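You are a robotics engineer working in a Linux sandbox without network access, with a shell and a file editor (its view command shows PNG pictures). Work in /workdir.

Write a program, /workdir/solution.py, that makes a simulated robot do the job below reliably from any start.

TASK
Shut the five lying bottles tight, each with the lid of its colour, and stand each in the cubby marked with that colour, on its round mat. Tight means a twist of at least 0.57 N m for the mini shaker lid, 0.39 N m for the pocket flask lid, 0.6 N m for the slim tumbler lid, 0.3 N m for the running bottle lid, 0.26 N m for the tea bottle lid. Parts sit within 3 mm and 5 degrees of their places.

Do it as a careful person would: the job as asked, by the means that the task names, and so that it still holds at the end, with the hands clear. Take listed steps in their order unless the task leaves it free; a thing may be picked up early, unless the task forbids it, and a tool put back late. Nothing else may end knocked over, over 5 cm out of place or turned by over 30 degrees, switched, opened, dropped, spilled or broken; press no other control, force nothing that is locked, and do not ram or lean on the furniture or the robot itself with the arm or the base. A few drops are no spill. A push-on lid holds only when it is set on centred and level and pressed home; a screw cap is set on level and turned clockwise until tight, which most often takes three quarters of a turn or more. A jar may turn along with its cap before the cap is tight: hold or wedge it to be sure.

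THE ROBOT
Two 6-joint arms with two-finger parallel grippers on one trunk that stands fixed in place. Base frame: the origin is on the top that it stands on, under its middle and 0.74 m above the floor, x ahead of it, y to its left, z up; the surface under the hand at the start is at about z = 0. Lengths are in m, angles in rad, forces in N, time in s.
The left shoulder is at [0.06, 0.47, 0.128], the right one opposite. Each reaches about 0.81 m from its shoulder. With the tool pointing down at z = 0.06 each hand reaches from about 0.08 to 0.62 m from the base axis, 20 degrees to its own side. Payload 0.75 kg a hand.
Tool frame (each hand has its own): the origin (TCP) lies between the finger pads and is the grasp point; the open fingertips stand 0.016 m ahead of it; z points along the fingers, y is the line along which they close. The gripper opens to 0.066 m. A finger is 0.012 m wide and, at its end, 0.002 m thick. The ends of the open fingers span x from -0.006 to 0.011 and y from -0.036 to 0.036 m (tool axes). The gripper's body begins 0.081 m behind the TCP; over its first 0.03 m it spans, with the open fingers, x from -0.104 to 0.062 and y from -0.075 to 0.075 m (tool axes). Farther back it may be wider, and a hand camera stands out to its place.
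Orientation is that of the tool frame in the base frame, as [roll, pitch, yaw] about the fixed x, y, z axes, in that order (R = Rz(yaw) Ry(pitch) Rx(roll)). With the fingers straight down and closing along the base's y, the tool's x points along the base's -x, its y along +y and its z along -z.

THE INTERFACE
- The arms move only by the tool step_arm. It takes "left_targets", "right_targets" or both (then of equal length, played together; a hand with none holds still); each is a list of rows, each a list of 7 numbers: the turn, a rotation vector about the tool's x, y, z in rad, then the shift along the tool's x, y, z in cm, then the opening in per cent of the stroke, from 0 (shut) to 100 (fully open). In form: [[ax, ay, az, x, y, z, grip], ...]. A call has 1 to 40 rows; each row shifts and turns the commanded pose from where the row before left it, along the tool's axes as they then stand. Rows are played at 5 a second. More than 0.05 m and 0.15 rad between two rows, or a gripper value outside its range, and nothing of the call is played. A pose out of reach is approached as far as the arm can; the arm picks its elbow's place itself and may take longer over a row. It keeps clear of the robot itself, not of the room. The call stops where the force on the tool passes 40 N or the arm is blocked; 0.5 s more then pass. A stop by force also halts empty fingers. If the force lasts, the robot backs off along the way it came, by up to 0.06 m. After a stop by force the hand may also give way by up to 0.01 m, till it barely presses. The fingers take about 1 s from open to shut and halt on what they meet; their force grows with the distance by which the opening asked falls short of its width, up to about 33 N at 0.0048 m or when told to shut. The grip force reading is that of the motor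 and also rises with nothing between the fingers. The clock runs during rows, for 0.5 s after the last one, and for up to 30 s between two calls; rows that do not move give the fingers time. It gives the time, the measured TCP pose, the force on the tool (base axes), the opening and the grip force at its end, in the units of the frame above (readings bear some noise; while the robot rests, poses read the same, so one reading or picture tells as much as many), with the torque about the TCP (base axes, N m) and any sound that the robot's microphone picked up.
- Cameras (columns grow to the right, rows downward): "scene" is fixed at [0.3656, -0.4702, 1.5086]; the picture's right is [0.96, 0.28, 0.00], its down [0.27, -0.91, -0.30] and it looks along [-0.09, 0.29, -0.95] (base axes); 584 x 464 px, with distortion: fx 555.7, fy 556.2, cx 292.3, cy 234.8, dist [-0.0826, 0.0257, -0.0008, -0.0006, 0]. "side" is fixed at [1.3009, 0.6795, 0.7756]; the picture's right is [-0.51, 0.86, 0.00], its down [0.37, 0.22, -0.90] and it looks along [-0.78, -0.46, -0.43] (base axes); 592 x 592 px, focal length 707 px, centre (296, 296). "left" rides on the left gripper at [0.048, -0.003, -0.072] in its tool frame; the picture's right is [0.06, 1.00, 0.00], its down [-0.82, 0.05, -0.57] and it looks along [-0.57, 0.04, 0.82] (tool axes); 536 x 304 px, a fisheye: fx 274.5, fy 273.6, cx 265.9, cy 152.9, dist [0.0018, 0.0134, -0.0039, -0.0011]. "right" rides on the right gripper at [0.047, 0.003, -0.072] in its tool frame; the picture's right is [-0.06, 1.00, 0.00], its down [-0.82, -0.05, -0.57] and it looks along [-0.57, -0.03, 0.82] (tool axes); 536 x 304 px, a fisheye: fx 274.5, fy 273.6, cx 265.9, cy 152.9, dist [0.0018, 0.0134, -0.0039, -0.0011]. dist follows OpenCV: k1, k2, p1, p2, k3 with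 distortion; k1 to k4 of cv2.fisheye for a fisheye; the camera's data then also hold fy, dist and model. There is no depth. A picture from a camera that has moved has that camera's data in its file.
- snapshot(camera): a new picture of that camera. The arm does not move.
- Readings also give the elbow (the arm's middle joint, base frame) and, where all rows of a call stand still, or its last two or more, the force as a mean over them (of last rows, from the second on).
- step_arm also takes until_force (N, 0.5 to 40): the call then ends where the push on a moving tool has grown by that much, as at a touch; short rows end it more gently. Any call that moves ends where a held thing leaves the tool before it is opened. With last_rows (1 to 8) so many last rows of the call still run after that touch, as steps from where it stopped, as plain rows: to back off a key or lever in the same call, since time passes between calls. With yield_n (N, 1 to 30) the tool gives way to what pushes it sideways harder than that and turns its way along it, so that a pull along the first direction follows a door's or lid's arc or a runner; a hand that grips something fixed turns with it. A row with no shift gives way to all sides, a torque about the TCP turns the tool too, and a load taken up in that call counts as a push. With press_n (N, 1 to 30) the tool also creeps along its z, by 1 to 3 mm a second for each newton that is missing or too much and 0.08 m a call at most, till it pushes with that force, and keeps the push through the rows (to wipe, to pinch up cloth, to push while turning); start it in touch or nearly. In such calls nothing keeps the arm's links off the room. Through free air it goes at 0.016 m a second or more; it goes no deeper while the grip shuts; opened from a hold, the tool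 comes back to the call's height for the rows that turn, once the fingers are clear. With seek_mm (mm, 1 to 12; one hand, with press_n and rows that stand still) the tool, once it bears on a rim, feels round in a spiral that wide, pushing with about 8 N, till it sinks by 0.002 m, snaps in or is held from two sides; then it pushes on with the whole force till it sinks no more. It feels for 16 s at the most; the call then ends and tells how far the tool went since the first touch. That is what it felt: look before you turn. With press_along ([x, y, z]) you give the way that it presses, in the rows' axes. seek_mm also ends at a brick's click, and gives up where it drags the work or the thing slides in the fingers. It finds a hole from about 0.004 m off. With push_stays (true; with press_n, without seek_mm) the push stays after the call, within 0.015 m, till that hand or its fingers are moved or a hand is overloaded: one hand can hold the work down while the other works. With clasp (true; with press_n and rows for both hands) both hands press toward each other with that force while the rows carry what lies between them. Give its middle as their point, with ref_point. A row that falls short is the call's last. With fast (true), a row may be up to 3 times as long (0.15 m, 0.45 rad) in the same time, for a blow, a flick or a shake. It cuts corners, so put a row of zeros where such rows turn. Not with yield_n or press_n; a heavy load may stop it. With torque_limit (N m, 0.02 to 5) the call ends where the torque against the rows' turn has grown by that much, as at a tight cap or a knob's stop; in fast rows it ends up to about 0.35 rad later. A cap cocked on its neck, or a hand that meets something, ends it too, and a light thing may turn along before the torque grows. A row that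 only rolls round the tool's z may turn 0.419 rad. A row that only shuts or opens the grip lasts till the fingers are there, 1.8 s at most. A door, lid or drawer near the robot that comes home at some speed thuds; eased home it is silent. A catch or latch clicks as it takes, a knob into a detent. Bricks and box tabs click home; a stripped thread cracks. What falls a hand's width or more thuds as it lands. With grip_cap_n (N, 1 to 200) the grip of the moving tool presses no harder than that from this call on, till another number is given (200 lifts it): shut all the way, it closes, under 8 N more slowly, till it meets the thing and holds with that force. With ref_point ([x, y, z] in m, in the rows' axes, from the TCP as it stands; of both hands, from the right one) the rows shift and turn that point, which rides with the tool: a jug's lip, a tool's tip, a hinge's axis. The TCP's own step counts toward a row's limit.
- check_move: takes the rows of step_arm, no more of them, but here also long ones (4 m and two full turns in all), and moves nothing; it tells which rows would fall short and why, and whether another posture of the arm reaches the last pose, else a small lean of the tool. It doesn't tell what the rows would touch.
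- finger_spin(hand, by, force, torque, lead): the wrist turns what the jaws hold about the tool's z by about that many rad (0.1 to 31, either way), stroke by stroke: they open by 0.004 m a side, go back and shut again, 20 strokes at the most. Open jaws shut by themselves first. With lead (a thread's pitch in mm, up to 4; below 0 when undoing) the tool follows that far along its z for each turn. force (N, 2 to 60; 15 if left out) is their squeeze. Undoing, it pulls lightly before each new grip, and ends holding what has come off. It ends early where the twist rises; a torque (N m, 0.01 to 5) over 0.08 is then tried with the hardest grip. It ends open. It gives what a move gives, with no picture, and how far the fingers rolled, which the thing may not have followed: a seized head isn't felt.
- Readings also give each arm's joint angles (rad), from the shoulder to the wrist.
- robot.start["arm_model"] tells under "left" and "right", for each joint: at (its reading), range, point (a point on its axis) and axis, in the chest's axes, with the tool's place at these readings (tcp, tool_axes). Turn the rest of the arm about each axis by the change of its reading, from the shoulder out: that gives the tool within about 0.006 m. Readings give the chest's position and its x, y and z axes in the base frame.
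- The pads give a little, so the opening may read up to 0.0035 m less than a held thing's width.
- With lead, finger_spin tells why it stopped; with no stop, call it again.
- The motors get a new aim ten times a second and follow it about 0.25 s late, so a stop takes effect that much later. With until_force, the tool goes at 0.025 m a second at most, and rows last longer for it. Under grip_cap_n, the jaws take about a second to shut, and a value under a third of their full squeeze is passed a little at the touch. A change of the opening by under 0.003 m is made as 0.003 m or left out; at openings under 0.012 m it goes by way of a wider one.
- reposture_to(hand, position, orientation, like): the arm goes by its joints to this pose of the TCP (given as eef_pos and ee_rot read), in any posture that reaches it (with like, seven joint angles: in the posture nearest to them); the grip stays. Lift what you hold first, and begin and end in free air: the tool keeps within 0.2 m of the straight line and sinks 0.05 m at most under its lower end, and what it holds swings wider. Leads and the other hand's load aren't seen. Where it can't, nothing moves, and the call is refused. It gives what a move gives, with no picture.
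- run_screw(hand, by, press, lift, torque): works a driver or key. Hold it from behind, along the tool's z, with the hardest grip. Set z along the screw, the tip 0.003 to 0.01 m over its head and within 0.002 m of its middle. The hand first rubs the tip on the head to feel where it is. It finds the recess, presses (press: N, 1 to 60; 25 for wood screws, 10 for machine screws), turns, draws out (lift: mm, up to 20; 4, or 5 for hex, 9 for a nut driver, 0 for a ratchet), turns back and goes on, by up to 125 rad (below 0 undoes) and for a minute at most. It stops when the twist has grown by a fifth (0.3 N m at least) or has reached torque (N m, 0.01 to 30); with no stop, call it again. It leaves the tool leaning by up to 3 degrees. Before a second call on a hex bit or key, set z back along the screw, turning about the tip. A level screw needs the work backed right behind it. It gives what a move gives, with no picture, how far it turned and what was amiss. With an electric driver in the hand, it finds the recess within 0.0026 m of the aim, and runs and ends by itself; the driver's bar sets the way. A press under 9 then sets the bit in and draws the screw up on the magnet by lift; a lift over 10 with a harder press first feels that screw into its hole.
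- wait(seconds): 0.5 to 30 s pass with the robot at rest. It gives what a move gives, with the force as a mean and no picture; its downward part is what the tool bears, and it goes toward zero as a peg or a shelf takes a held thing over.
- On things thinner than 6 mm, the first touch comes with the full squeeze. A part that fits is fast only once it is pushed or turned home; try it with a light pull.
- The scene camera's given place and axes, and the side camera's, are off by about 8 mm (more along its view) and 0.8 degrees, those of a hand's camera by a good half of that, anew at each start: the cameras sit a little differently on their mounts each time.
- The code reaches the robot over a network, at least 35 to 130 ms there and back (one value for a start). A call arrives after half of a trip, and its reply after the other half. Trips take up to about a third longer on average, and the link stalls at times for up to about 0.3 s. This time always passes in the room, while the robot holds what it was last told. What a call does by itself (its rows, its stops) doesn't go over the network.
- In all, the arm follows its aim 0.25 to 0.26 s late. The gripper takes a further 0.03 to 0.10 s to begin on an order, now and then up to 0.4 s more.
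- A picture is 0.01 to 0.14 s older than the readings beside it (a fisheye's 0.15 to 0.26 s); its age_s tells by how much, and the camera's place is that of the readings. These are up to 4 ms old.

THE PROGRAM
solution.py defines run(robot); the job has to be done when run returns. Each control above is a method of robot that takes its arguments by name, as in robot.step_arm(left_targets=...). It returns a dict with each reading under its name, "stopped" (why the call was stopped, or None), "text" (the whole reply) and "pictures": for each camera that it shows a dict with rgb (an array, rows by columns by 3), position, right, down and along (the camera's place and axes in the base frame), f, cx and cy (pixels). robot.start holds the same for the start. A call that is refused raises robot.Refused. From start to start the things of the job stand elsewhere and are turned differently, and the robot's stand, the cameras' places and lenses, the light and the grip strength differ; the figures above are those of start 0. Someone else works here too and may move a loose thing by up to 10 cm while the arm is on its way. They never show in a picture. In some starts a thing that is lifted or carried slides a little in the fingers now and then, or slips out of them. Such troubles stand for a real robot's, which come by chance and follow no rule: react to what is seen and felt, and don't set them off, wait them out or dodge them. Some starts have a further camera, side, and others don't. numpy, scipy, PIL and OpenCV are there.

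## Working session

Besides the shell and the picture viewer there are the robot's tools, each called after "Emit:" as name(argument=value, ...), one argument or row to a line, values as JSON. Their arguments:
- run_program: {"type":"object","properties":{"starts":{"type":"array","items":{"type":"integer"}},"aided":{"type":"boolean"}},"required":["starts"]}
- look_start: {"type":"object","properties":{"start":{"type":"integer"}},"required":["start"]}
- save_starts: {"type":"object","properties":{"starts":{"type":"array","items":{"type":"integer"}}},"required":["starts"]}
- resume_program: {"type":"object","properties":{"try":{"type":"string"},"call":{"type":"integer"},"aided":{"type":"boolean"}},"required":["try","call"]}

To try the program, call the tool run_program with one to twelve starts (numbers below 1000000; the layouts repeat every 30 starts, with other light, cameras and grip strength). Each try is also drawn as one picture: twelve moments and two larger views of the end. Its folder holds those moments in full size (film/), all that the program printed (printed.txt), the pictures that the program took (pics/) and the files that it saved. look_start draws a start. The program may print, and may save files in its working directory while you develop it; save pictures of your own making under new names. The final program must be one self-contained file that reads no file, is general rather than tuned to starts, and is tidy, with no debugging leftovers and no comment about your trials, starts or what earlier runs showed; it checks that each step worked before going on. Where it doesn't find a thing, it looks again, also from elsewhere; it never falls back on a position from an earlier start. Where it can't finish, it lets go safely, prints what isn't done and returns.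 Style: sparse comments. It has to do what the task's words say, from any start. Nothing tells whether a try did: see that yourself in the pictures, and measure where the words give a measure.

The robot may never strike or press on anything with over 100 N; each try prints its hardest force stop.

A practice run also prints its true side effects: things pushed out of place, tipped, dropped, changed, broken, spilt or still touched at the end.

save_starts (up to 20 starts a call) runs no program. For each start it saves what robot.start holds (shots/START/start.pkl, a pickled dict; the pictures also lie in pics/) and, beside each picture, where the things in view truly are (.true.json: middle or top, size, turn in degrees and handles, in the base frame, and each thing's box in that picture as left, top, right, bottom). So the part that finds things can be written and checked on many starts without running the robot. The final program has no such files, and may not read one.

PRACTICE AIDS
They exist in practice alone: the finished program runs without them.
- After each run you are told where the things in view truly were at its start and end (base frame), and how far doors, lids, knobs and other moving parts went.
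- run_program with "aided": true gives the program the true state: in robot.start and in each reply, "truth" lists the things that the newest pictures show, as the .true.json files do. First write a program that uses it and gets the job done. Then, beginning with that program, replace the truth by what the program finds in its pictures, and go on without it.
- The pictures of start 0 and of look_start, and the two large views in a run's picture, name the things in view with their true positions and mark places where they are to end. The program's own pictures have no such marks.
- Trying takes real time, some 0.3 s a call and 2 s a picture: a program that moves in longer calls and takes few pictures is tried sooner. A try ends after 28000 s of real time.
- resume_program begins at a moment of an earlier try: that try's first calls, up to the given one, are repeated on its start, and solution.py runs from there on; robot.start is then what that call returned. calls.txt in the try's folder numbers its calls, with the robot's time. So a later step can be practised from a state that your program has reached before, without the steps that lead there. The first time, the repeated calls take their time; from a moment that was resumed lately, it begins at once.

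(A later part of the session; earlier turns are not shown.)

```bash
cd /workdir; cat src/20_vision.py src/30_world.py
```

```text
# ---------------------------------------------------------------- pictures

# hue and its half range in degrees, least and most chroma, least and most brightness against the table
TINTS = {
    'blue': (241, 25, 0.28, 9, 0.08, 1.1),
    'green': (170, 19, 0.2, 9, 0.06, 9),
    'orange': (52, 16, 0.58, 9, 0.12, 9),
    'pink': (-2, 24, 0.16, 9, 0.08, 9),
    'cream': (78, 24, 0.075, 0.27, 0.36, 9),
    'wood': (61, 22, 0.2, 0.62, 0.05, 0.85),
}


def band(x, low, high, soft):
    return np.clip(np.minimum(x - low, high - x) / soft + 0.5, 0, 1)


def colourfulness(rgb):
    """Hue and chroma as one complex number."""
    log = np.log(np.maximum(rgb, 0) + 0.03)
    return log[..., 0] - log[..., 1] + 1j * ((log[..., 0] + log[..., 1]) / 2 - log[..., 2])


def likeness(rgb, tint, faded=False):
    """How much white-balanced colours look like a tint, from 0 to 1; sheen fades a colour."""
    colour = colourfulness(rgb)
    chroma, bright = np.abs(colour), rgb.max(-1)
    if tint == 'black':
        return band(bright, -1, 0.36, 0.1) * band(chroma * (bright + 0.03), -1, 0.042, 0.02)
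    if tint == 'grey':
        return band(bright, 0.5, 9, 0.1) * band(chroma, -1, 0.06, 0.03)
    hue, spread, c0, c1, v0, v1 = TINTS[tint]
    off = (np.angle(colour) / DEG - hue + 180) % 360 - 180
    c0 = max(c0 / 2, 0.075) if faded else c0
    least = np.maximum(c0, 0.8 - 0.65 * bright) if tint == 'orange' else c0  # wood in the shade comes near it
    return band(off, -spread, spread, 10) * band(chroma, least, c1, min(c0 / 2, 0.15)) * band(bright, v0, v1, v0 / 2)


class View:
    """A picture with its lens; points are given in the camera's frame."""

    def __init__(self, picture, white=None):
        self.rgb, self.f = picture['rgb'], picture['f']
        self.K = np.array([[self.f, 0, picture['cx']], [0, picture.get('fy', self.f), picture['cy']], [0, 0, 1]])
        self.dist = np.array(picture.get('dist', np.zeros(5)), float)
        self.fisheye = picture.get('model') == 'fisheye'
        u, _, v = np.linalg.svd(np.array([picture['right'], picture['down'], picture['along']]).T)
        self.stated = pose(u @ v, picture['position'])
        self.white = self.table_grey() if white is None else white
        self.image = (self.rgb / self.white).astype(np.float32)

    def table_grey(self):
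        spots = np.mgrid[0.28:0.46:0.01, -0.5:0.5:0.01, 0:1].reshape(3, -1).T
        px = self.project(apply(inverse(self.stated), spots))
        px = px[self.inside(px)].round().astype(int)
        colours = self.rgb[px[:, 1], px[:, 0]].astype(float)
        least = colours.min(1)
        return np.median(colours[least > 0.6 * np.percentile(least, 80)], 0)

    def inside(self, px):
        return ((px >= 1) & (px <= np.array(self.rgb.shape[1::-1]) - 2)).all(-1)

    def project(self, points):
        k, xy, z = self.dist, points[..., :2], points[..., 2:]
        if self.fisheye:
            theta = np.arctan2(np.linalg.norm(xy, axis=-1, keepdims=True), z)
            xy = unit(xy) * np.where(theta < 1.5, theta * np.polyval([*k[3::-1], 1], theta ** 2), 9)
        else:
            xy = np.clip(xy / np.maximum(z, 1e-3), -2, 2)
            r2 = (xy ** 2).sum(-1, keepdims=True)
            xy = xy * (np.polyval([k[4], k[1], k[0], 1], r2) + 2 * (xy @ k[[3, 2]])[..., None]) + r2 * k[[3, 2]]
        return xy * np.diag(self.K)[:2] + self.K[:2, 2]

    def rays(self, px):
        lens = cv2.fisheye if self.fisheye else cv2
        xy = lens.undistortPoints(np.asarray(px, float).reshape(-1, 1, 2), self.K, self.dist)[:, 0]
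        return unit(np.c_[xy, np.ones(len(xy))])

    def across(self, points, normals, offsets):
        """Colours at pixel offsets along the normals of points, and whether they lie in the picture."""
        px = self.project(unit(points)[:, None] + np.asarray(offsets)[:, None] / self.f * normals[:, None])
        px = px.astype(np.float32)
        return cv2.remap(self.image, px[..., 0], px[..., 1], cv2.INTER_LINEAR), self.inside(px)

    def edges(self, points, normals, tint, shady, reach, rim=0.0):
        """How many pixels the border of a tint lies outside each point, and how sure that is.
        Black beyond it is taken for a finger in the way, unless the background there is shady.
        Seen at a glancing angle, a rim that many pixels wide may mirror the room and show no tint."""
        offsets = np.arange(-reach - 3 - rim, reach + 3.1, 0.5)
        colours, seen = self.across(points, normals, offsets)
        count = len(offsets) - 12

        def mean(first, last):
            return sum(colours[:, k:k + count] for k in range(first, last)) / (last - first)

        inner, outer = mean(0, 4), mean(9, 13)
        sure = tinted = likeness(inner, tint, tint != 'wood')
        if tint != 'black':
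            sure = sure * band(np.abs(colourfulness(outer) / (colourfulness(inner) + 1e-6) - 1), 0.35, np.inf, 0.2)
        if rim > 1:
            behind = maximum_filter1d(tinted, 2 * int(rim) + 1, origin=int(rim), mode='nearest')
            sure = np.maximum(sure, behind * band(np.abs(np.log((inner + 0.03) / (outer + 0.03))).max(-1), 0.2, 9, 0.1))
        sure = sure * (1 - likeness(outer, tint)) * (seen[:, :count] & seen[:, 12:] & (offsets[6:-6] >= -reach))
        step = inner - outer
        # against the table, shadows blur the step in brightness, so lean on the step in colour
        shade = {'black': 0, 'cream': 0.85}.get(tint, 0.5) * (outer.mean(-1, keepdims=True) > 0.45)
        contrast = step - shade * step.mean(-1, keepdims=True)
        full = np.maximum((step * contrast).sum(-1), 1e-4)
        sharp = ((mean(4, 6) - mean(7, 9)) * contrast).sum(-1) / full
        score = sure * sharp.clip(0, 1) * np.linalg.norm(contrast, axis=-1) ** 0.5
        i = np.arange(len(points))
        j = np.argmax(score * np.exp(-0.7 * (offsets[6:-6] / reach) ** 2), 1)
        near = colours[i[:, None], j[:, None] + np.arange(3, 10)] - outer[i, j, None]
        covered = ((near * contrast[i, j, None]).sum(-1) / full[i, j, None]).clip(-0.15, 1.15)
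        sure = sure[i, j] * (sharp[i, j] > 0.3)
        if tint != 'black':
            sure = sure * np.where(shady, 1, 1 - likeness(outer[i, j], 'black'))
        return offsets[j + 6] + (covered.sum(1) - 3.5) / 2, sure


# ---------------------------------------------------------------- shapes
# outline(eye, f) lists (tint, points, outward normals) of the colour borders seen from eye

def outward(points, tangents, away, eye):
    normals = unit(np.cross(tangents, points - eye))
    return normals * np.sign((normals * away).sum(1))[:, None]


class Solid:
    """A body of revolution about z. Profile rows: radius, height, 1 if coloured up to the next row."""

    def __init__(self, tint, profile):
        self.tint, self.profile = tint, np.array(profile, float)
        self.radius, self.height = self.profile[:, :2].max(0)
        self.middle = Z * self.height / 2
        wide = self.profile[:-1, 2] * np.diff(self.profile[:, 1]) > 0.011
        self.painted = np.array([self.profile[:-1][wide, 1].min(), self.profile[1:][wide, 1].max()])

    def end_for_end(self, T):
        """The pose that has the coloured part in the same place, but the other way round."""
        return T @ shift(Z * (self.painted.sum() + 0.003)) @ turn(1, np.pi)

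    def hit(self, eye, rays):
        """For each ray: whether it first meets a coloured face, and how far off it meets any."""
        depth, coloured = np.full(len(rays), np.inf), np.zeros(len(rays))
        for (r0, h0, colour), (r1, h1, _) in zip(self.profile, self.profile[1:]):
            with np.errstate(all='ignore'):
                if h0 == h1:
                    t = (h0 - eye[2]) / rays[:, 2]
                    r = np.linalg.norm(eye[:2] + t[:, None] * rays[:, :2], axis=1)
                    meets = [(t, (r - r0) * (r - r1) <= 0)]
                else:
                    k = (r1 - r0) / (h1 - h0)
                    r = r0 + k * (eye[2] - h0)
                    a = (rays ** 2) @ [1, 1, -k * k]
                    b = rays @ [eye[0], eye[1], -r * k]
                    root = np.sqrt(b * b - a * (eye[:2] @ eye[:2] - r * r))
                    meets = [(t, np.abs(eye[2] + t * rays[:, 2] - (h0 + h1) / 2) <= abs(h1 - h0) / 2)
                             for t in ((-b - root) / a, (-b + root) / a)]
                for t, on_face in meets:
                    first = on_face & (t > 0) & (t < depth)
                    depth[first], coloured[first] = t[first], colour
        return coloured, depth

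    def depth(self, eye, rays):
        near = np.linalg.norm(np.cross(self.middle - eye, rays), axis=1) < np.hypot(self.radius, self.height / 2)
        depth = np.full(len(rays), np.inf)
        if near.any():
            depth[near] = self.hit(eye, rays[near])[1]
        return depth

    def blends(self, eye, rays, tint):
        """Which rays meet something of this tint, against which no border of that tint would show."""
        return np.isfinite(self.depth(eye, rays)) if tint == self.tint else False

    def girth(self, height):
        return 2 * np.interp(height, self.profile[1:-1, 1], self.profile[1:-1, 0])

    def filling(self):
        """Points well inside the coloured part."""
        low, high = self.painted + [0.004, -0.004]
        h, a = grid(np.linspace(low, high, 2 + int((high - low) / 0.02)), np.arange(8) * np.pi / 4)
        r = 0.375 * self.girth(h)
        return np.c_[r * np.cos(a), r * np.sin(a), h]

    def outline(self, eye, f):
        step = 5 * np.linalg.norm(eye - self.middle) / f
        points, tangents = [], []
        for (r0, h0, colour), (r1, h1, _) in zip(self.profile, self.profile[1:]):
            if r0 > 0:
                a = np.linspace(0, 2 * np.pi, int(np.clip(2 * np.pi * r0 / step, 24, 90)), endpoint=False) + 0.01
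                points.append(np.c_[r0 * np.cos(a), r0 * np.sin(a), h0 + 0 * a])
                tangents.append(np.c_[-np.sin(a), np.cos(a), 0 * a])
            if h0 == h1 or not colour:
                continue
            graze = (r0 + (r1 - r0) / (h1 - h0) * (eye[2] - h0)) / max(np.hypot(*eye[:2]), 1e-9)
            if abs(graze) < 1:
                for radial in level(bearing(eye) + np.array([1, -1]) * np.arccos(graze)):
                    start, run = r0 * radial + h0 * Z, (r1 - r0) * radial + (h1 - h0) * Z
                    count = int(np.clip(angle_between(start - eye, start + run - eye) * f / 4, 1, 40))
                    points.append(start + (np.arange(count)[:, None] + 0.5) / count * run)
                    tangents.append(np.tile(run, (count, 1)))
        points = np.vstack(points)
        rays = unit(points - eye)
        normals = unit(np.cross(np.vstack(tangents), rays))
        probes = np.vstack([rays + px / f * normals for px in (-2.5, -0.01, 0.01, 2.5)])
        a, b, c, d = self.hit(eye, probes)[0].reshape(4, -1)
        border = (a == b) & (b != c) & (c == d)
        return [(self.tint, points[border], (normals * (b - c)[:, None])[border])]

    def distance(self, points):
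        d = np.stack([np.hypot(points[..., 0], points[..., 1]) - self.radius,
                      np.abs(points[..., 2] - self.height / 2) - self.height / 2], -1)
        return np.linalg.norm(d.clip(0), axis=-1) + d.max(-1).clip(max=0)

    def spheres(self):
        r = min(self.radius, self.height / 2)
        core = [(0, 0, h, r) for h in np.linspace(r, self.height - r, int(self.height / r))]
        rims = [((self.radius - 0.005) * np.cos(a), (self.radius - 0.005) * np.sin(a), h, 0.005)
                for a in np.arange(8) * np.pi / 4 for h in (0.005, self.height - 0.005)]
        return np.array(core + rims)


class Fingers:
    """The straight edges of the two fingers in the tool's frame."""
    CORNERS = np.array([[8.7, 0.2, 17.3], [-1.1, -0.2, 16.3], [-25.7, 6.7, -50], [18.7, 24.6, -35]]) / 1000
    TAPER = 0.203  # how much the gap between them widens with depth
    middle = np.zeros(3)

    def __init__(self, width):
        self.width = width

    def outline(self, eye, f):
        found = []
        for mirror in (1, -1):
            P = (self.CORNERS + Y * self.width / 2) * [1, mirror, 1]
            for i, j, count in ((0, 1, 8), (1, 2, 20), (0, 3, 20)):
                points = np.linspace(P[i], P[j], count + 5)[2:-3]
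                found.append((points, outward(points, P[j] - P[i], points - P.mean(0), eye)))
        return [('black', *map(np.vstack, zip(*found)))]


class Balls:
    """Spheres round an arm, as something that hides things."""
    T, tint = np.eye(4), 'black'

    def __init__(self, centres, radii):
        self.centres, self.radii, self.shape = centres, radii, self

    def depth(self, eye, rays):
        along = rays @ (self.centres - eye).T
        beyond = ((self.centres - eye) ** 2).sum(1) - self.radii ** 2
        with np.errstate(invalid='ignore'):
            t = along - np.sqrt(along ** 2 - beyond)
        return np.where(t > 0.02, t, np.inf).min(1)

    def blends(self, eye, rays, tint):
        return False


class Rack:
    """The row of cubbies; its origin is on the table under the middle mat, x out of the openings."""
    PITCH, MAT, FLOOR, TOP, BOARD = 0.128, 0.038, 0.012, 0.2335, 0.012
    BACK, FRONT, LIP, HALF = -0.0565, 0.0353, 0.048, 0.326
    TAG_HALF, TAG_DEPTH = 0.035, 0.0327
    middle, tint = np.zeros(3), 'wood'

    def __init__(self, order):
        self.order = order
        walls = [((self.BACK, y - self.BOARD / 2, 0), (self.FRONT, y + self.BOARD / 2, self.TOP))
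                 for y in (np.arange(6) - 2.5) * self.PITCH]
        self.boxes = np.array(walls + [
            ((self.BACK, -self.HALF, 0), (self.LIP, self.HALF, self.FLOOR)),
            ((self.BACK, -self.HALF, self.TOP - self.BOARD), (self.FRONT, self.HALF, self.TOP)),
            ((self.BACK, -self.HALF, 0), (self.BACK + self.BOARD, self.HALF, self.TOP))])

    def mat(self, tint):
        return np.array([0, (self.order.index(tint) - 2) * self.PITCH, self.FLOOR])

    def floor(self, points):
        x, y = points[..., 0], points[..., 1]
        return self.FLOOR * ((self.BACK < x) & (x < self.LIP) & (np.abs(y) < self.HALF))

    def depth(self, eye, rays):
        with np.errstate(all='ignore'):
            t = (self.boxes - eye) / rays[:, None, None]
        enter, leave = t.min(2).max(-1), t.max(2).min(-1)
        return np.where((enter < leave) & (enter > 0), enter, np.inf).min(1)

    def blends(self, eye, rays, tint):
        if tint not in self.order:
            return False
        mat = self.mat(tint)
        floor = eye + rays * (mat[2] - eye[2]) / np.minimum(rays[:, 2:], -1e-6)
        return np.linalg.norm(floor - mat, axis=1) < self.MAT + 0.004

    def outline(self, eye, f):
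        found = []
        a = np.arange(40) * np.pi / 20
        ring = np.c_[np.cos(a), np.sin(a), 0 * a]
        k = np.linspace(-0.8, 0.8, 6)
        tag = np.r_[np.c_[0 * k - 1, k, 0 * k], np.c_[k, 0 * k + 1, 0 * k], np.c_[k, 0 * k - 1, 0 * k]]
        for tint in self.order:
            points = self.mat(tint) + self.MAT * ring
            free = np.all([self.depth(eye, unit(p - eye)) > np.linalg.norm(p - eye, axis=1) - 0.003
                           for p in (points, points + 0.005 * ring)], 0)
            found.append((tint, points[free], outward(points, np.cross(Z, ring), ring, eye)[free]))
            if eye[2] > self.TOP + 0.05:
                centre = [self.FRONT - self.TAG_DEPTH / 2, self.mat(tint)[1], self.TOP]
                points, away = centre + tag * [self.TAG_DEPTH / 2, self.TAG_HALF, 0], np.trunc(tag)
                found.append((tint, points, outward(points, np.cross(Z, away), away, eye)))
        lines = [((x, -self.HALF, z), (x, self.HALF, z), 40) for x, z in (
            (self.LIP, 0), (self.LIP, self.FLOOR), (self.BACK, 0), (self.BACK, self.TOP))]
        for y in (-self.HALF, self.HALF):
            lines += [((self.BACK, y, z), (self.FRONT, y, z), 8) for z in (0, self.TOP)]
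            lines += [((x, y, 0), (x, y, self.TOP), 8) for x in (self.BACK, self.FRONT)]
        points = np.vstack([np.linspace(p, q, n + 2)[1:-1] for p, q, n in lines])
        rays = unit(points - eye)
        normals = unit(np.cross(np.vstack([np.tile(np.subtract(q, p), (n, 1)) for p, q, n in lines]), rays))
        b, c = (np.isfinite(self.depth(eye, rays + px / f * normals)) for px in (-0.4, 0.4))
        return found + [('wood', points[b != c], (normals * (1.0 * b - c)[:, None])[b != c])]

    def distance(self, points):
        d = np.abs(points[..., None, :] - self.boxes.mean(1)) - np.ptp(self.boxes, axis=1) / 2
        return (np.linalg.norm(d.clip(0), axis=-1) + d.max(-1).clip(max=0)).min(-1)


class Model:
    """Sizes of one bottle and its lid, given in mm, and the twist that shuts it."""
    NECK, FOOT, BEVEL, WALL = 0.0206, 0.0078, 0.001, 0.0027
    lead, travel = 0.004 / (2 * np.pi), 0.006  # how far the lid sinks in a radian, and in all

    def __init__(self, name, tint, twist, steel, bottle, lid):
        self.name, self.tint, self.twist, self.steel = name, tint, twist, steel
        r, neck, length, slope = np.array(bottle) / 1000
        lid_r, self.skirt, boss_r, boss_h, cover = np.array(lid) / 1000
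        self.neck, self.seat = neck, length - cover
        bare = 0 if steel else 1
        foot = [(0, 0, 0), (r, 0, 0), (r, self.FOOT, 1)] if steel else [(0, 0, 1), (r, 0, 1)]
        body = foot + [(r, length - self.NECK - slope, 1), (neck, length - self.NECK, bare)]
        boss = [(boss_r, self.skirt, bare), (boss_r, self.skirt + boss_h, bare)] if boss_r else []
        lid = [(lid_r, 0, 1), (lid_r, self.skirt - self.BEVEL, 1), (lid_r - self.BEVEL, self.skirt, 1),
               *boss, (0, self.skirt + boss_h, 1)]
        self.bottle = Solid(tint, body + [(neck, length, 1), (neck - self.WALL, length, bare), (0, length, bare)])
        self.lid = Solid(tint, [(0, 0, 1)] + lid)
        self.shut = Solid(tint, body + [(neck, self.seat, 1)] + [(a, h + self.seat, c) for a, h, c in lid])


# bottle: radius, neck radius, length, shoulder height
# lid: radius, height, radius and height of the boss on its top, depth of the neck in it when shut
MODELS = {m.tint: m for m in (
    Model('mini shaker', 'pink', 0.57, False, (27.7, 23.2, 145, 2), (28.3, 23.3, 0, 0, 16)),
    Model('pocket flask', 'blue', 0.39, True, (23.9, 19.3, 158.3, 3.3), (23.8, 31.6, 12.55, 0.8, 16.5)),
    Model('slim tumbler', 'cream', 0.6, True, (27.45, 23.3, 135.5, 3.4), (27.75, 25.5, 0, 0, 16.4)),
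    Model('running bottle', 'green', 0.3, False, (26.4, 17.2, 158, 13.7), (21.6, 25.7, 7.5, 9, 16.1)),
    Model('tea bottle', 'orange', 0.26, True, (25.9, 20.75, 150.1, 3.5), (25.4, 27.8, 14.25, 0.6, 16.7)))}


# ---------------------------------------------------------------- estimate of the scene

def about(point):
    """Maps a twist about the base origin to the same twist about point."""
    M = np.eye(6)
    M[3:, :3] = np.cross(point, np.eye(3))
    return M


class Belief:
    """Mean and covariance of all that is estimated."""

    def __init__(self):
        self.x, self.P = np.zeros(0), np.zeros((0, 0))

    def add(self, sigma):
        slots = len(self.x) + np.arange(len(sigma))
        self.x, self.P = np.pad(self.x, (0, len(sigma))), np.pad(self.P, (0, len(sigma)))
        self.loosen(slots, sigma)
        return slots

    def copy(self):
        return self.x.copy(), self.P.copy()

    def restore(self, copy):
        self.x, self.P = (a.copy() for a in copy)

    def loosen(self, slots, sigma, keep=1.0):
        keep = np.broadcast_to(keep, len(slots))
        self.x[slots] *= keep
        self.P[slots] *= keep[:, None]
        self.P[:, slots] *= keep
        self.P[slots, slots] += np.square(sigma)

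    def learn(self, J, miss, sigma, gate=np.inf):
        """Takes in a measurement, unless it lies more than gate deviations off."""
        trust = np.linalg.inv(J @ self.P @ J.T + np.eye(len(J)) * np.square(sigma))
        if miss @ trust @ miss < gate ** 2:
            gain = self.P @ J.T @ trust
            self.x, self.P = self.x + gain @ miss, self.P - gain @ J @ self.P


class Frame:
    """An uncertain pose, fixed in the room or riding on a parent; sigma lists three turns, then three shifts."""

    def __init__(self, belief, T, sigma, parent=None, shape=None):
        self.belief, self.slots, self.shape = belief, belief.add(np.zeros(6)), shape
        self.put(T, sigma, parent)

    def put(self, T, sigma, parent=None, pivot=None):
        self.rest, self.parent, self.pivot = T, parent, T[:3, 3] if pivot is None else pivot
        self.belief.loosen(self.slots, sigma, 0.0)

    def loosen(self, sigma):
        self.belief.loosen(self.slots, sigma)

    @property
    def local(self):
        x = self.belief.x[self.slots]
        return pose(rotation(x[:3]), self.pivot + x[3:]) @ shift(-self.pivot) @ self.rest

    @property
    def T(self):
        return self.parent.T @ self.local if self.parent else self.local

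    def motion(self):
        """The twist of this frame for a change of each estimated number."""
        J = self.parent.motion() if self.parent else np.zeros((6, len(self.belief.x)))
        base = self.parent.T if self.parent else np.eye(4)
        pivot = apply(base, self.pivot + self.belief.x[self.slots[3:]])
        J[:, self.slots] += about(-pivot) @ np.kron(np.eye(2), base[:3, :3])
        return J


def drift(frame, other, point):
    """How a point of a frame moves against another frame for a change of each estimated number."""
    return (about(point) @ (frame.motion() - other.motion()))[3:]


class Linkage:
    """Where an arm truly is: its readings plus fixed offsets, the play of the gears and a rest that wanders."""
    OFFSET = np.array([0.6, 1, 1, 1.5, 2, 3]) * DEG
    WANDER = np.array([0.12, 0.12, 0.15, 0.15, 0.2, 0.2]) * DEG
    PLAY = np.array([0.17, 0, 0, 0, 0, 0]) * DEG
    PLAY_SIGMA = np.array([0.15, 0.1, 0.1, 0.15, 0.15, 0.2]) * DEG

    def __init__(self, belief, side, reading):
        self.belief, self.side = belief, side
        self.offset, self.wander, self.play = (belief.add(s) for s in (self.OFFSET, self.WANDER, self.PLAY_SIGMA))
        belief.x[self.play] = self.PLAY
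        self.read, self.flank = read_joints(reading, side), np.zeros(6)

    def advance(self, postures):
        for q in postures:
            step = q - self.read
            self.flank = np.clip(self.flank + step / (0.3 * DEG), -1, 1)
            keep = np.exp(-np.abs(step) / 0.15 - np.abs(step[:5]).sum() / 0.6)
            self.belief.loosen(self.wander, self.WANDER * np.sqrt(1 - keep ** 2), keep)
            self.read = q

    @property
    def error(self):
        x = self.belief.x
        return x[self.offset] + x[self.wander] - self.flank * x[self.play]

    @property
    def q(self):
        return self.read + self.error

    @property
    def T(self):
        return forward(self.side, self.q)

    def motion(self):
        J, screws = np.zeros((6, len(self.belief.x))), joint_screws(self.side, self.q)
        J[:, self.offset] = J[:, self.wander] = screws
        J[:, self.play] = -screws * self.flank
        return J


def unhidden(eye, points, scenery, tint=None):
    """Which points nothing hides from eye; given a tint, also with nothing of that tint behind them."""
    free, distance = np.ones(len(points), bool), np.linalg.norm(points - eye, axis=1)
    for T, shape in scenery:
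        sight = apply(inverse(T), eye), unit(points - eye) @ T[:3, :3]
        free &= (shape.depth(*sight) > distance - 0.002) & np.logical_not(shape.blends(*sight, tint))
    return free


class Sighting:
    """The colour borders of one thing as measured in one picture."""
    MISFIT = np.array([0.15 * DEG] * 3 + [0.00025] * 3)

    def __init__(self, view, camera, thing, scenery, reach=None):
        belief, Tc, To = thing.belief, camera.T, thing.T
        M, centre = inverse(Tc) @ To, apply(To, thing.shape.middle)
        self.J = about(centre) @ (thing.motion() - camera.motion())
        racks = [(inverse(other.T) @ Tc, other.shape) for other in scenery if other.shape.tint == 'wood']
        scenery = [(other.T, other.shape) for other in scenery if other is not thing]
        parts = []
        for tint, points, normals in thing.shape.outline(inverse(M)[:3, 3], view.f):
            seen = view.inside(view.project(apply(M, points)))
            if seen.any():
                seen[seen] = unhidden(Tc[:3, 3], apply(To, points[seen]), scenery, tint)
            if seen.any():
                points = apply(M, points[seen])
                shady = sum(np.isfinite(rack.depth(T[:3, 3], unit(points) @ T[:3, :3].T)) for T, rack in racks)
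                parts.append((points, normals[seen] @ M[:3, :3].T, tint, shady))
        self.count = sum(len(part[0]) for part in parts)
        if self.count < 6:
            self.count = self.support = self.against = 0
            return
        points, normals = (np.vstack([part[k] for part in parts]) for k in (0, 1))
        zoom = view.f / np.linalg.norm(points, axis=1, keepdims=True)
        pull = normals @ Tc[:3, :3].T * zoom
        self.A = np.c_[np.cross(apply(Tc, points) - centre, pull), pull]
        self.noise = np.hypot(0.5, 0.0003 * np.median(zoom))
        self.least = 8 * np.sqrt(0.5 * self.noise)
        spread = np.sqrt(np.einsum('ij,jk,ik->i', self.A, self.J @ belief.P @ self.J.T, self.A).max())
        self.reach = float(np.clip(3 * spread + 2 if reach is None else reach, self.least, 45))
        rim, telling = 0, np.ones(self.count)
        if isinstance(thing.shape, Solid):
            rim = 0.3 * np.median(zoom) * thing.shape.radius * (self.reach < 2.5 * self.least)
            if thing.shape.height > 0.1:
                telling = 1.0 * (np.abs(unit(points) @ M[:3, 2]) < 0.87)  # seen end on, a side mirrors the room
        self.miss, self.sure = map(np.concatenate, zip(*[view.edges(*part, self.reach, rim) for part in parts]))
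        inner, outer = view.across(points, normals, [-3, 5 * self.noise])[0].swapaxes(0, 1)
        wrong = np.maximum(telling * likeness(inner, 'grey'), likeness(outer, parts[-1][2]) * (len(parts) == 1))
        self.support = self.sure @ (np.abs(self.miss) < 2.4 * self.noise)
        self.against = wrong @ (self.sure < 0.3) + (telling * self.sure) @ (np.abs(self.miss) > 3.5 * self.noise)
        self.pixels = view.project(points)

    @property
    def doubtful(self):
        return self.against > 4 + 0.4 * self.support or self.support < 0.35 * self.count - 8

    @property
    def refuted(self):
        return self.against > max(15, 2 * self.support, 0.4 * self.count)

    def information(self, change, scale):
        scale = max(scale, 1.5 * self.noise)
        weight = self.sure / (1 + ((self.miss - self.A @ (self.J @ change)) / scale) ** 2) / (scale / 1.5) ** 2
        A = np.c_[self.A, self.miss]
        swell = weight @ A  # all borders may be seen too far out or in together
        N = A.T @ (weight[:, None] * A) - np.outer(swell, swell) / (weight.sum() + self.noise ** -2)
        N = np.linalg.solve(np.eye(6) + N[:6, :6] * self.MISFIT ** 2, N[:6])
        return self.J.T @ N[:, :6] @ self.J, self.J.T @ N[:, 6]


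def fit(view, camera, things, scenery=()):
    """Moves the belief till the things' outlines match the picture; gives the sightings."""
    belief = camera.belief
    prior, P = belief.x.copy(), belief.P
    sightings = {t: s for t in things for s in [Sighting(view, camera, t, scenery)] if s.count}
    settled = 0
    while sightings and settled < 2:
        settled += all(s.reach < 1.1 * s.least for s in sightings.values())
        change = np.zeros(len(prior))
        for share in (0.5, 0.25, 0.15):
            H, g = map(sum, zip(*[s.information(change, share * s.reach) for s in sightings.values()]))
            P = np.linalg.solve(np.eye(len(prior)) + belief.P @ H, belief.P)
            change = prior + P @ (g + H @ (belief.x - prior)) - belief.x
        belief.x = belief.x + change
        sightings = {t: s for t, old in sightings.items()
                     for s in [Sighting(view, camera, t, scenery, 0.6 * old.reach)] if s.count}
    belief.P = (P + P.T) / 2
    return sightings
```

```bash
cd /workdir; cat src/50_scene.py src/55_plans.py
```

```text
# ---------------------------------------------------------------- finding and following things

UPRIGHT, LYING, OVERTURNED = 0, np.pi / 2, np.pi  # how far the axis of a resting thing leans
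CIRCLE = level(np.arange(12) * np.pi / 6)


def resting(shape, lean, x, y, yaw, floor=0.0):
    """Poses of a thing at rest with its middle over x, y; its top points toward yaw when it lies."""
    height = shape.radius if lean == LYING else shape.height / 2
    return placed(x, y, floor + height, yaw) @ turn(1, lean) @ shift(-shape.middle)


class Thing(Frame):
    def __init__(self, belief, model, shape, lean):
        super().__init__(belief, resting(shape, lean, 0, 0, 0), np.zeros(6), shape=shape)
        self.model = model
        self.facing = self.moves = self.setbacks = self.turned = 0
        self.found = self.tight = self.shelved = False

    @property
    def is_lid(self):
        return self.shape is self.model.lid

    @property
    def capped(self):
        return self.shape is self.model.shut

    @property
    def name(self):
        return self.model.name + ' lid' * self.is_lid

    @property
    def two_faced(self):
        """Whether the outline hardly tells the foot from the top."""
        return self.capped or self.model.steel and not self.is_lid

    @property
    def middle(self):
        return apply(self.T, self.shape.middle)

    @property
    def lean(self):
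        return (UPRIGHT, LYING, OVERTURNED)[int(round(angle_between(self.T[:3, 2], Z) / LYING))]

    def rest_at(self, T, sigma):
        self.put(T, [0, 0, 0.1 * (abs(T[2, 2]) < 0.5), sigma, sigma, 0], pivot=apply(T, self.shape.middle))
        self.found = True

    def slipped(self, grip, allowed=0.005):
        distance, angle = apart(inverse(self.local), grip)
        return distance > allowed or angle > 17 * allowed

    def slips(self):
        """Poses in the hand to which it may have slid or swung."""
        T, down = self.local, unit(-self.parent.T[2, :3] * [1, 0, 1])
        slides = [shift(slide * down) @ T for slide in np.arange(0, 0.03, 0.007)]
        return slides + [turn(1, swing) @ T for swing in (-0.45, -0.28, -0.12, 0.12, 0.28, 0.45)]

    def slip_to(self, T):
        self.put(T, [0.3 * DEG, 2.5 * DEG, 0.3 * DEG, 0.003, 0.0003, 0.003], self.parent, np.zeros(3))

    def unsettle(self, by=0.008):
        """Allows for a shift between the fingers, or for a push along the table."""
        if self.parent:
            self.loosen(by * np.array([1, 12, 1, 0.75, 0.06, 0.75]))
        else:
            self.loosen(by * np.array([0, 0, 12 * (self.lean == LYING), 1, 1, 0]))


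class World:
    TABLE = np.arange(0.1, 0.54, 0.006), np.arange(-0.7, 0.7, 0.006)

    def __init__(self, robot):
        self.robot, self.reading, self.belief = robot, robot.start, Belief()
        self.arms = {side: Arm(self, side) for side in SIDE}
        self.bottles = {tint: Thing(self.belief, m, m.bottle, LYING) for tint, m in MODELS.items()}
        self.lids = {tint: Thing(self.belief, m, m.lid, UPRIGHT) for tint, m in MODELS.items()}
        self.rack = Frame(self.belief, np.eye(4), np.zeros(6), shape=Rack([]))
        self.nudge = 0.0  # how far the fingers may push low things aside
        self.cameras, self.views = {}, {name: View(picture) for name, picture in robot.start['pictures'].items()}
        for name, view in self.views.items():
            if name in SIDE:
                tool, mount = self.arms[name].tool, inverse(read_pose(self.reading, name)) @ view.stated
                self.cameras[name] = Frame(self.belief, mount, [0.3 * DEG] * 3 + [0.005] * 3, tool)
                fit(view, self.cameras[name], [tool])
            else:
                pivot = Frame(self.belief, shift(0.35 * X), [0.5 * DEG] * 3 + [0.02, 0.02, 0.012])
                self.cameras[name] = Frame(self.belief, inverse(pivot.T) @ view.stated, np.zeros(6), pivot)

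    @property
    def wanted(self):
        return [*self.bottles.values(), *(lid for tint, lid in self.lids.items() if not self.bottles[tint].capped)]

    @property
    def things(self):
        return [thing for thing in self.wanted if thing.found]

    @property
    def scenery(self):
        return [self.rack, *self.things, *(Balls(*arm.spheres()) for arm in self.arms.values())]

    def space(self, side, ignore=(), width=OPEN, load=None, other_arm=False):
        things = [(t.T, t.shape, Space.SLACK + self.nudge * (t.middle[2] < 0.04)) for t in self.things if t not in ignore]
        return Space(side, width, self.rack, things, other_arm and self.arms[OTHER[side]].spheres(), load)

    def floor(self, points):
        """The height of the table or the cubbies' floor under points."""
        return self.rack.shape.floor(apply(inverse(self.rack.T), points))

    def borne(self, thing):
        return thing.lean == UPRIGHT and thing.T[2, 3] < self.floor(thing.middle) + 0.004

    def come_to_rest(self, thing, sigma):
        """Takes a thing that has left the fingers to rest right under where it was held."""
        tool, lean, axis = thing.parent, thing.lean, thing.T[:3, 2]
        spot = thing.T[:3, 3] if lean == UPRIGHT else thing.middle
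        yaw = bearing(thing.T[:3, 2 if lean == LYING else 0])
        thing.rest_at(resting(thing.shape, lean, *spot[:2], yaw, self.floor(spot)), 0.1)
        rocking = 0.08 * angle_between(axis, thing.T[:3, 2])
        self.belief.learn(drift(thing, tool, spot)[:2], np.zeros(2), sigma + rocking)

    def centre(self, frame, thing, height, axes):
        """Takes in that a frame sits on a thing's axis, as far as these of its own axes go."""
        point, across = apply(thing.T, Z * height), frame.T[:3, axes].T
        thing.loosen([0.2 * DEG, 0.5 * DEG, 0.2 * DEG, 0.0005, 0.0002, 0.0005])
        self.belief.learn(across @ drift(thing, frame, point), across @ (frame.T[:3, 3] - point), 0.0008)

    def snapshot(self, name):
        picture = self.robot.snapshot(camera=name)['pictures'][name]
        self.views[name] = View(picture, self.views[name].white)

    def colours(self, name, points):
        """What the newest picture shows at these points; black outside it."""
        view = self.views[name]
        px = view.project(apply(inverse(self.cameras[name].T), points.reshape(-1, 3)))
        inside = view.inside(px)
        px = np.where(inside[:, None], px, 0).round().astype(int)
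        return (view.image[px[:, 1], px[:, 0]] * inside[:, None]).reshape(points.shape)

    def find_rack(self, name):
        """Looks for the top board with its five tags, and reads their order."""
        along, across = grid([0.008, 0.027], np.linspace(-0.028, 0.028, 3))
        tags = np.array([np.c_[along, across + k * Rack.PITCH, along * 0 + Rack.TOP] for k in range(-2, 3)])
        along, across = grid([-0.048, -0.008], np.linspace(-0.318, 0.318, 16))
        board = np.c_[along, across, along * 0 + Rack.TOP]
        x, y, yaw = grid(np.arange(0.08, 0.36, 0.007), np.arange(-0.2, 0.2, 0.008), np.arange(-12, 13, 3) * DEG)
        poses = placed(x, y, 0, yaw)
        colours = self.colours(name, apply(poses, board))
        wooden = (likeness(colours, 'wood') - likeness(colours, 'grey')).mean(1)
        likely = np.argsort(-wooden)[:3000]
        colours = self.colours(name, apply(poses[likely], tags.reshape(-1, 3)))
        tinted = np.array([likeness(colours, tint).reshape(-1, 5, 6).mean(2) for tint in MODELS])
        orders = np.array(list(itertools.permutations(range(5))))
        match = tinted[orders, :, range(5)].mean(1) + wooden[likely]
        order, best = np.unravel_index(match.argmax(), match.shape)
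        if (tinted[orders[order], best, range(5)] > 0.4).sum() < 2:
            return False
        self.rack.shape = Rack([list(MODELS)[k] for k in orders[order]])
        self.rack.put(poses[likely[best]], [0, 0, 2 * DEG, 0.1, 0.1, 0])
        self.align(name, self.rack, self.rack.T[:3, 3])
        fit(self.views[name], self.cameras[name], [self.rack])
        self.rack.loosen([0, 0, 0.3 * DEG, 0.005, 0.005, 0])
        return True

    def sight_line(self, name, thing):
        """Two directions across the line of sight to a thing, and how it moves along them with the belief."""
        camera, middle = self.cameras[name], apply(thing.T, thing.shape.middle)
        across = np.linalg.svd([middle - camera.T[:3, 3]])[2][1:]
        return across, across @ drift(thing, camera, middle)

    def align(self, name, thing, point):
        """Takes in that the middle of a thing shows roughly where point does."""
        across, J = self.sight_line(name, thing)
        self.belief.learn(J, across @ (point - apply(thing.T, thing.shape.middle)), 0.004, 4)

    def guesses(self, name, thing, lean, least=0.3):
        """Resting poses in which the thing would cover patches of its colour, the likeliest first."""
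        shape, eye = thing.shape, self.cameras[name].T[:3, 3]
        scenery = [(t.T, t.shape) for t in [self.rack, *self.things] if t is not thing]

        def cover(poses, filling):
            points = apply(poses, filling)
            colours = self.colours(name, points)
            tinted = (likeness(colours, shape.tint) + 2 * likeness(colours, shape.tint, True)) / 3
            tinted[tinted > 0] *= unhidden(eye, points[tinted > 0], scenery, shape.tint)
            return (tinted - likeness(colours, 'grey') / 2).mean(1)

        spots = grid(*self.TABLE, [2 * Rack.FLOOR]).T
        free = self.rack.shape.distance(apply(inverse(self.rack.T), spots)) > 0.01
        free &= (self.floor(spots) == 0) | (thing.capped and lean == UPRIGHT)
        free &= (np.linalg.norm(spots - thing.middle * [1, 1, 0], axis=1) < 0.15) | (not thing.found)
        x, y, floor = *spots[free, :2].T, self.floor(spots[free])
        if not len(x):
            return
        patch = cover(placed(*apply(resting(shape, lean, x, y, 0, floor), shape.middle).T), 0.017 * CIRCLE)
        likely = np.argsort(-patch)[:300]
        k, yaw = grid(likely[patch[likely] > 0.1], np.arange(0, np.pi, 7.5 * DEG) if lean == LYING else [0.0])
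        x, y, floor = (a[k.astype(int)] for a in (x, y, floor))
        poses = resting(shape, lean, x, y, yaw, floor)
        centring = shift(shape.middle - Z * shape.painted.mean()) if lean == LYING else np.eye(4)
        scores = cover(poses @ centring, shape.filling())
        for _ in range(2):
            if not len(scores) or scores.max() < least:
                return
            best = scores.argmax()
            scores[np.hypot(x - x[best], y - y[best]) < 0.03 + shape.height / 2] = 0
            yield poses[best] @ centring

    def neck_shows(self, name, bottle, T):
        """How much the picture shows a neck where pose T has it: bare steel is striped, a lid leaves a groove."""
        model, eye = bottle.model, self.cameras[name].T[:3, 3]
        if bottle.capped:
            heights, radius = model.seat + np.array([-0.012, -0.003, 0.006]), model.bottle.radius - 0.002
        else:
            heights, radius = bottle.shape.height - np.array([0.003, 0.006, 0.009]), model.neck
        h, a = grid(heights, bearing(apply(inverse(T), eye)) + np.linspace(-1, 1, 9))
        points = apply(T, radius * level(a) + Z * h[:, None])
        colours = self.colours(name, points).reshape(3, 9, 3)
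        scenery = [(other.T, other.shape) for other in self.scenery if other is not bottle]
        if colours.max(-1).min() == 0 or not unhidden(eye, points, scenery).all():
            return np.nan
        if bottle.capped:
            return np.median(np.abs(np.diff(np.log(colours + 0.03), 2, 0)).max(-1)) / 4
        return np.abs(np.diff(colours.max(-1), 2).mean(0)).mean()

    def check_facing(self, name, bottle):
        T = bottle.shape.end_for_end(bottle.T)
        bottle.facing += np.nan_to_num(self.neck_shows(name, bottle, bottle.T) - self.neck_shows(name, bottle, T))
        if bottle.facing < 0:
            bottle.facing = -bottle.facing
            self.set_at(name, bottle, T)
            fit(self.views[name], self.cameras[name], [bottle], self.scenery)

    def set_at(self, name, thing, T):
        thing.rest_at(T, 0.1)
        self.align(name, thing, thing.middle)

    def trial(self, name, thing, place):
        """How a thing fits the picture once place() has set it, where, and how far turned; nothing changes."""
        saved, state, axis = self.belief.copy(), dict(vars(thing)), thing.T[:3, 2]
        place()
        seen = fit(self.views[name], self.cameras[name], [thing], self.scenery).get(thing)
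        result = seen, thing.local, angle_between(axis, thing.T[:3, 2])
        self.belief.restore(saved)
        vars(thing).update(state)
        return result

    def check_slip(self, name, thing):
        """Takes a held thing to have slid or swung if the picture fits that clearly better."""
        def merit(seen, _, turned):
            return 1.5 * seen.support - seen.against - seen.count / 2 - 20 * turned if seen else 0

        def slipped(T):
            return self.trial(name, thing, partial(thing.slip_to, T))

        best = max(map(slipped, thing.slips()), key=lambda result: merit(*result))
        if merit(*slipped(best[1])) > 10 + 1.1 * max(0, merit(*self.trial(name, thing, lambda: None))):
            thing.slip_to(best[1])

    def find(self, name, thing, least=0):
        """Sets a thing where the newest picture shows it best, if that scores more than least."""
        options, scores = [thing.unsettle] * thing.found, []
        for lean in (UPRIGHT, LYING):
            for T in self.guesses(name, thing, lean):
                ways = sorted([T, thing.shape.end_for_end(T)], key=lambda way: -way[:3, 2] @ thing.T[:3, 2])
                for T in [T] if lean == UPRIGHT else ways[:1] if thing.two_faced and not thing.capped else ways:
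                    options.append(partial(self.set_at, name, thing, T))
        for seen, _, turned in (self.trial(name, thing, place) for place in options):
            good = seen and seen.support > max(24 if name in SIDE else 10, 0.3 * seen.count, 2 * seen.against)
            scores.append((seen.support - seen.against) * (1 if turned < 1 else 0.9 if turned > 2 else 0.6) if good else 0)
        if max(scores, default=0) <= least:
            return False
        options[int(np.argmax(scores))]()
        thing.facing = 0.05
        return True

    def match(self, name, known):
        """Fits things to the newest picture together, or else one by one, leaving out those that disagree."""
        before, picture = self.belief.copy(), (self.views[name], self.cameras[name])
        seen = fit(*picture, known, self.scenery)
        if any(sighting.doubtful for thing, sighting in seen.items() if thing is not self.rack):
            self.belief.restore(before)
            for thing in sorted(seen, key=lambda thing: -seen[thing].count):
                before = self.belief.copy()
                seen.update(fit(*picture, [thing], self.scenery))
                if seen[thing].doubtful:
                    self.belief.restore(before)
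        return seen

    def study(self, name):
        """Corrects the belief by the newest picture, and searches it for what is not where it was."""
        view, camera = self.views[name], self.cameras[name]
        loose = [t for t in self.things if not t.parent and not t.shelved]
        known = [self.rack, *(t for t in self.things if not t.shelved)] if name in SIDE else loose
        for thing in sorted(loose, key=lambda t: angle_between(t.middle - camera.T[:3, 3], camera.T[:3, 2])):
            J = self.sight_line(name, thing)[1]
            if name not in SIDE:
                thing.unsettle(0.003)
            elif np.trace(J @ self.belief.P @ J.T) > 0.011 ** 2:
                for T in itertools.islice(self.guesses(name, thing, thing.lean, 0.65), 1):
                    self.align(name, thing, apply(T, thing.shape.middle))
            elif thing.lean == UPRIGHT and not thing.is_lid:
                thing.unsettle(0.0005)
        load = name in SIDE and self.arms[name].load
        if load and not self.borne(load):
            self.check_slip(name, load)
        seen = self.match(name, known)
        doubtful = [t for t in loose if t in seen and seen[t].doubtful]
        for thing in self.wanted:
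            old = seen[thing] if thing in doubtful else None
            if old or not thing.found:
                least = 1.5 * max(0, old.support - old.against) + 5 if old else 0
                if self.find(name, thing, least) or old and old.support > old.against + 10:
                    seen.update(fit(view, camera, [thing], self.scenery))
                elif old and old.refuted:
                    thing.found = False
        for thing in self.things:
            if thing in seen and not thing.parent:
                if thing.two_faced and thing.lean == LYING and (name in SIDE or thing.facing < 0.1):
                    self.check_facing(name, thing)
                if name not in SIDE:
                    thing.unsettle(0.003)
        return seen

    def look(self, name):
        self.snapshot(name)
        return self.study(name)


# ---------------------------------------------------------------- plans
# A grip is a tool pose in a round thing's frame; it heads along the frame's x, which may be twirled at will.

HEADINGS = np.arange(24) * 15 * DEG
SWEEP = np.linspace(90, -90, 7) * DEG  # headings of a screwing stroke that keep the hand's bulge off the rack
FEASIBLE, ROOMY, HOVER = 0.002, 0.005, 0.008


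def grip_at(height, pitch, camera_on_top=False, short=0.0):
    return aim([0, 0, height], 0, pitch * DEG, np.pi * camera_on_top) @ shift(-Z * short)


def crown_grip(thing):
    """From straight above, on a lid."""
    return grip_at(thing.model.skirt + thing.model.seat * thing.capped - 0.003, 90)


def holding_grips(bottle):
    return [grip_at(bottle.model.bottle.height - 0.055, pitch) for pitch in (3, 10)]


def shelving_grip(bottle, pitch, share=0.4):
    return grip_at(bottle.model.seat + share * bottle.model.skirt + 0.004 * (pitch > 20), pitch, True, 0.006)


def carrying_grips(thing):
    if thing.is_lid:
        return [grip_at(thing.model.skirt - 0.004, pitch, top) for pitch in (90, 70, 50) for top in (False, True)]
    if not thing.capped or thing.lean == LYING:
        return [grip_at(thing.shape.height / 2 + rise, pitch, top)
                for rise in (0.015, 0.035) for pitch in (10, 25) for top in (False, True)]
    return [crown_grip(thing)] + [grip_at(0.1, pitch, top) for pitch in (15, 40) for top in (False, True)]


def release_width(thing, grip):
    return thing.shape.girth(grip[2, 3]) + 0.006


def rate_stand(world, side, thing, grip, poses, ignore=(), other_arm=False, there=False):
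    """How well an arm can set a thing at these poses, or take it if it is there already."""
    ignore, tools = [thing, *ignore], poses @ grip
    empty = world.space(side, ignore, OPEN, None, other_arm)
    loaded = empty if there else world.space(side, ignore, OPEN, (inverse(grip), thing.shape), other_arm)
    scores = loaded.rating(tools)
    good = scores > 0
    scores[good] = np.min([scores[good], empty.rating(tools[good] @ shift(-Z * 0.045), 0.55),
                           loaded.rating(shift(Z * 0.025) @ tools[good], 0.55)], 0)
    return scores


def plan_pick(world, side, thing, grip, other_arm=False):
    """The best way for the thing's x to point when it is gripped, and its rating."""
    toward = -Z[None] if thing.lean == LYING else level(HEADINGS)
    scores = rate_stand(world, side, thing, grip, twirled(thing.T, toward), (), other_arm, True)
    return scores.max(), toward[scores.argmax()]


def plan_shutting(world, bottle):
    """Which arm holds the bottle, by which grip and where, while the other screws the lid on."""
    model, lid = bottle.model, None if bottle.capped else world.lids[bottle.model.tint]
    best = (-1, None)
    for holder, screwer in OTHER.items():
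        picks = [(plan_pick(world, holder, bottle, grip)[0], grip) for grip in holding_grips(bottle)]
        fetch = plan_pick(world, screwer, lid, crown_grip(lid))[0] if lid else 1
        if min(fetch, max(score for score, _ in picks)) < FEASIBLE:
            continue
        x, y = grid(np.arange(0.3, 0.44, 0.01), np.arange(-0.02, 0.13, 0.01) * SIDE[screwer])
        above = world.space(screwer, [bottle, lid])
        strokes = np.min([above.rating(placed(x, y, 0, SWEEP[:, None]) @ grip_at(height + model.skirt, 90), stretch)
                          for height, stretch in ((model.seat, 0.75), (model.seat + 0.035, 0.55))], (0, 1))
        k, heading = grid(np.flatnonzero(strokes > 0), np.arange(70, 171, 10) * DEG * SIDE[screwer])
        k = k.astype(int)
        poses = placed(x[k], y[k], 0, heading)
        for pick, grip in picks if len(k) else ():
            scores = np.minimum(strokes[k], rate_stand(world, holder, bottle, grip, poses, [lid]))
            score = min(scores.max(), min(pick, fetch) + ROOMY * (not bottle.setbacks)) if pick >= FEASIBLE else -1
            best = max(best, (score, (bottle, holder, grip, poses[scores.argmax()])), key=lambda plan: plan[0])
    return best


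def lane(place, grip, way, shares):
    """Tool poses from a bottle's place in a cubby (share 0) out to the open (share 1)."""
    swing, dip, rise = way
    late = (1.5 * shares - 0.5).clip(0)
    out = placed(-0.085 * shares, 0, rise * shares)
    return place @ turn(2, swing * late) @ out @ grip @ turn(1, -dip * shares)


def cubby(world, bottle, heading):
    return world.rack.T @ placed(*world.rack.shape.mat(bottle.model.tint), np.pi + heading)


def porch_free(world, bottle):
    """Whether nothing but its own parts lies in front of a bottle's cubby."""
    porch = apply(cubby(world, bottle, 0), [-0.085, 0, 0.04])
    return all(t.shape.distance(apply(inverse(t.T), porch)) > 0.04 for t in world.things if t.model is not bottle.model)


def plan_lane(world, side, bottle, grip, place, loaded):
    """The best way into a cubby with the bottle, or out of it with the fingers just clear of it."""
    if loaded:
        space = world.space(side, [bottle], bottle.shape.girth(grip[2, 3]), (inverse(grip), bottle.shape))
    else:
        space = world.space(side, [bottle], release_width(bottle, grip))
    space.berth, shares = 0.008, np.linspace(0.125, 1, 8)
    ways = grid(np.array([0, -20, 20, -40, 40]) * DEG, np.array([0, 8, 16]) * DEG, [0.012, 0.03]).T
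    poses = np.array([lane(place, grip, way, shares) for way in ways])
    spare = 0.01 * (shares - 0.5).clip(0)  # the outer end is reached less exactly
    ratings, lagging = (space.rating(shift(Z * high) @ poses, 0.6) - spare for high in (0, 0.008))
    scores = np.minimum(ratings, lagging + 0.001).min(1) + 0.1 * ratings[:, -1] - np.abs(ways) @ [0.001, 0.003, 0]
    return ratings[scores.argmax()].min(), ways[scores.argmax()]


def plan_shelving(world, bottle):
    """Which arm stands a shut bottle in its cubby, by which grip and heading; there a tight fit has to do."""
    finals, headings = [], np.arange(-12, 13, 1.5) * DEG
    places = placed(0, 0, np.array([[0], [HOVER]])) @ cubby(world, bottle, headings)
    for side, share, pitch in itertools.product(SIDE, (0.25, 0.4, 0.6), np.arange(10, 29, 2.5)):
        grip = shelving_grip(bottle, pitch, share)
        space = world.space(side, [bottle], release_width(bottle, grip), (inverse(grip), bottle.shape))
        scores = space.rating(places @ grip).min(0) - 0.002 * np.abs(headings) - 0.004 * abs(share - 0.4)
        if scores.max() > -ROOMY:
            pick = 1 if world.floor(bottle.middle) else plan_pick(world, side, bottle, grip)[0]
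            finals += [(min(scores[k] + ROOMY, pick), side, grip, headings[k]) for k in np.argsort(-scores)[:3]]
    best = (-1, None)
    for score, side, grip, heading in sorted(finals, key=lambda final: -final[0]):
        for height, loaded in ((0, False), (HOVER, True)):
            if score > max(best[0], 0):
                place = shift(Z * height) @ cubby(world, bottle, heading)
                score = min(score, plan_lane(world, side, bottle, grip, place, loaded)[0] + ROOMY)
        best = max(best, (score, (bottle, side, grip, heading)), key=lambda plan: plan[0])
    return best


def free_spots(world, thing):
    """Places on the table for a thing, and how well each keeps it out of the way."""
    x, y = grid(np.arange(0.2, 0.48, 0.03), np.arange(-0.6, 0.61, 0.03))
    points = np.c_[x, y, 0 * x + 0.02]
    room = np.min([t.shape.distance(apply(inverse(t.T), points)) for t in [world.rack, *world.things] if t is not thing], 0)
    room -= thing.shape.radius
    ahead, aside, _ = apply(inverse(world.rack.T), points).T
    if thing.is_lid:
        merit = np.minimum(room, 0.05) + np.minimum(np.abs(y), 0.25) / 2 + np.minimum(ahead, 0.15) / 4
    else:
        merit = np.minimum(room, 0.12) + np.minimum(np.abs(aside), 0.47) / 2
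    on_table = (ahead < 0.265) & (np.abs(aside) < 0.595)
    usable = on_table & (room > 0.025) & ((ahead > 0) | (np.abs(aside) > Rack.HALF))
    return x[usable], y[usable], merit[usable]


def plan_spot(world, side, thing, grip, other_arm=False):
    """Where an arm best stands a thing, so that the arm that needs it next can take it."""
    x, y, merit = free_spots(world, thing)
    if thing.is_lid:
        user, next_grip = 'left' if world.bottles[thing.model.tint].middle[1] < 0 else 'right', crown_grip(thing)
    elif thing.tight:
        user, next_grip = 'left' if cubby(world, thing, 0)[1, 3] > -0.03 else 'right', shelving_grip(thing, 20)
    else:
        user, next_grip = side, holding_grips(thing)[-1]
    poses = placed(x[:, None], y[:, None], 0, HEADINGS[::2])
    wanted = rate_stand(world, user, thing, next_grip, poses).max(1, initial=-1)
    merit = 0.3 * (wanted > 0) + merit + 4 * wanted.clip(0)
    scores = rate_stand(world, side, thing, grip, poses, (), other_arm)
    value = np.where(scores > FEASIBLE, 4 * scores + merit[:, None], -1)
    return (value.max(), poses.reshape(-1, 4, 4)[value.argmax()]) if value.size else (-1, None)


def plan_moving(world, thing):
    """Which arm moves a thing out of the way and by which grip, and where it would go."""
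    best = (-1, None, None)
    for side in SIDE:
        picks = [(plan_pick(world, side, thing, grip)[0] - 0.003 * abs(grip[0, 2]), grip) for grip in carrying_grips(thing)]
        for score, grip in sorted(picks, key=lambda pick: -pick[0])[:2]:
            if score > 0:
                value, spot = plan_spot(world, side, thing, grip)
                best = max(best, (value + 4 * score, (thing, side, grip), spot), key=lambda plan: plan[0])
    return best
```

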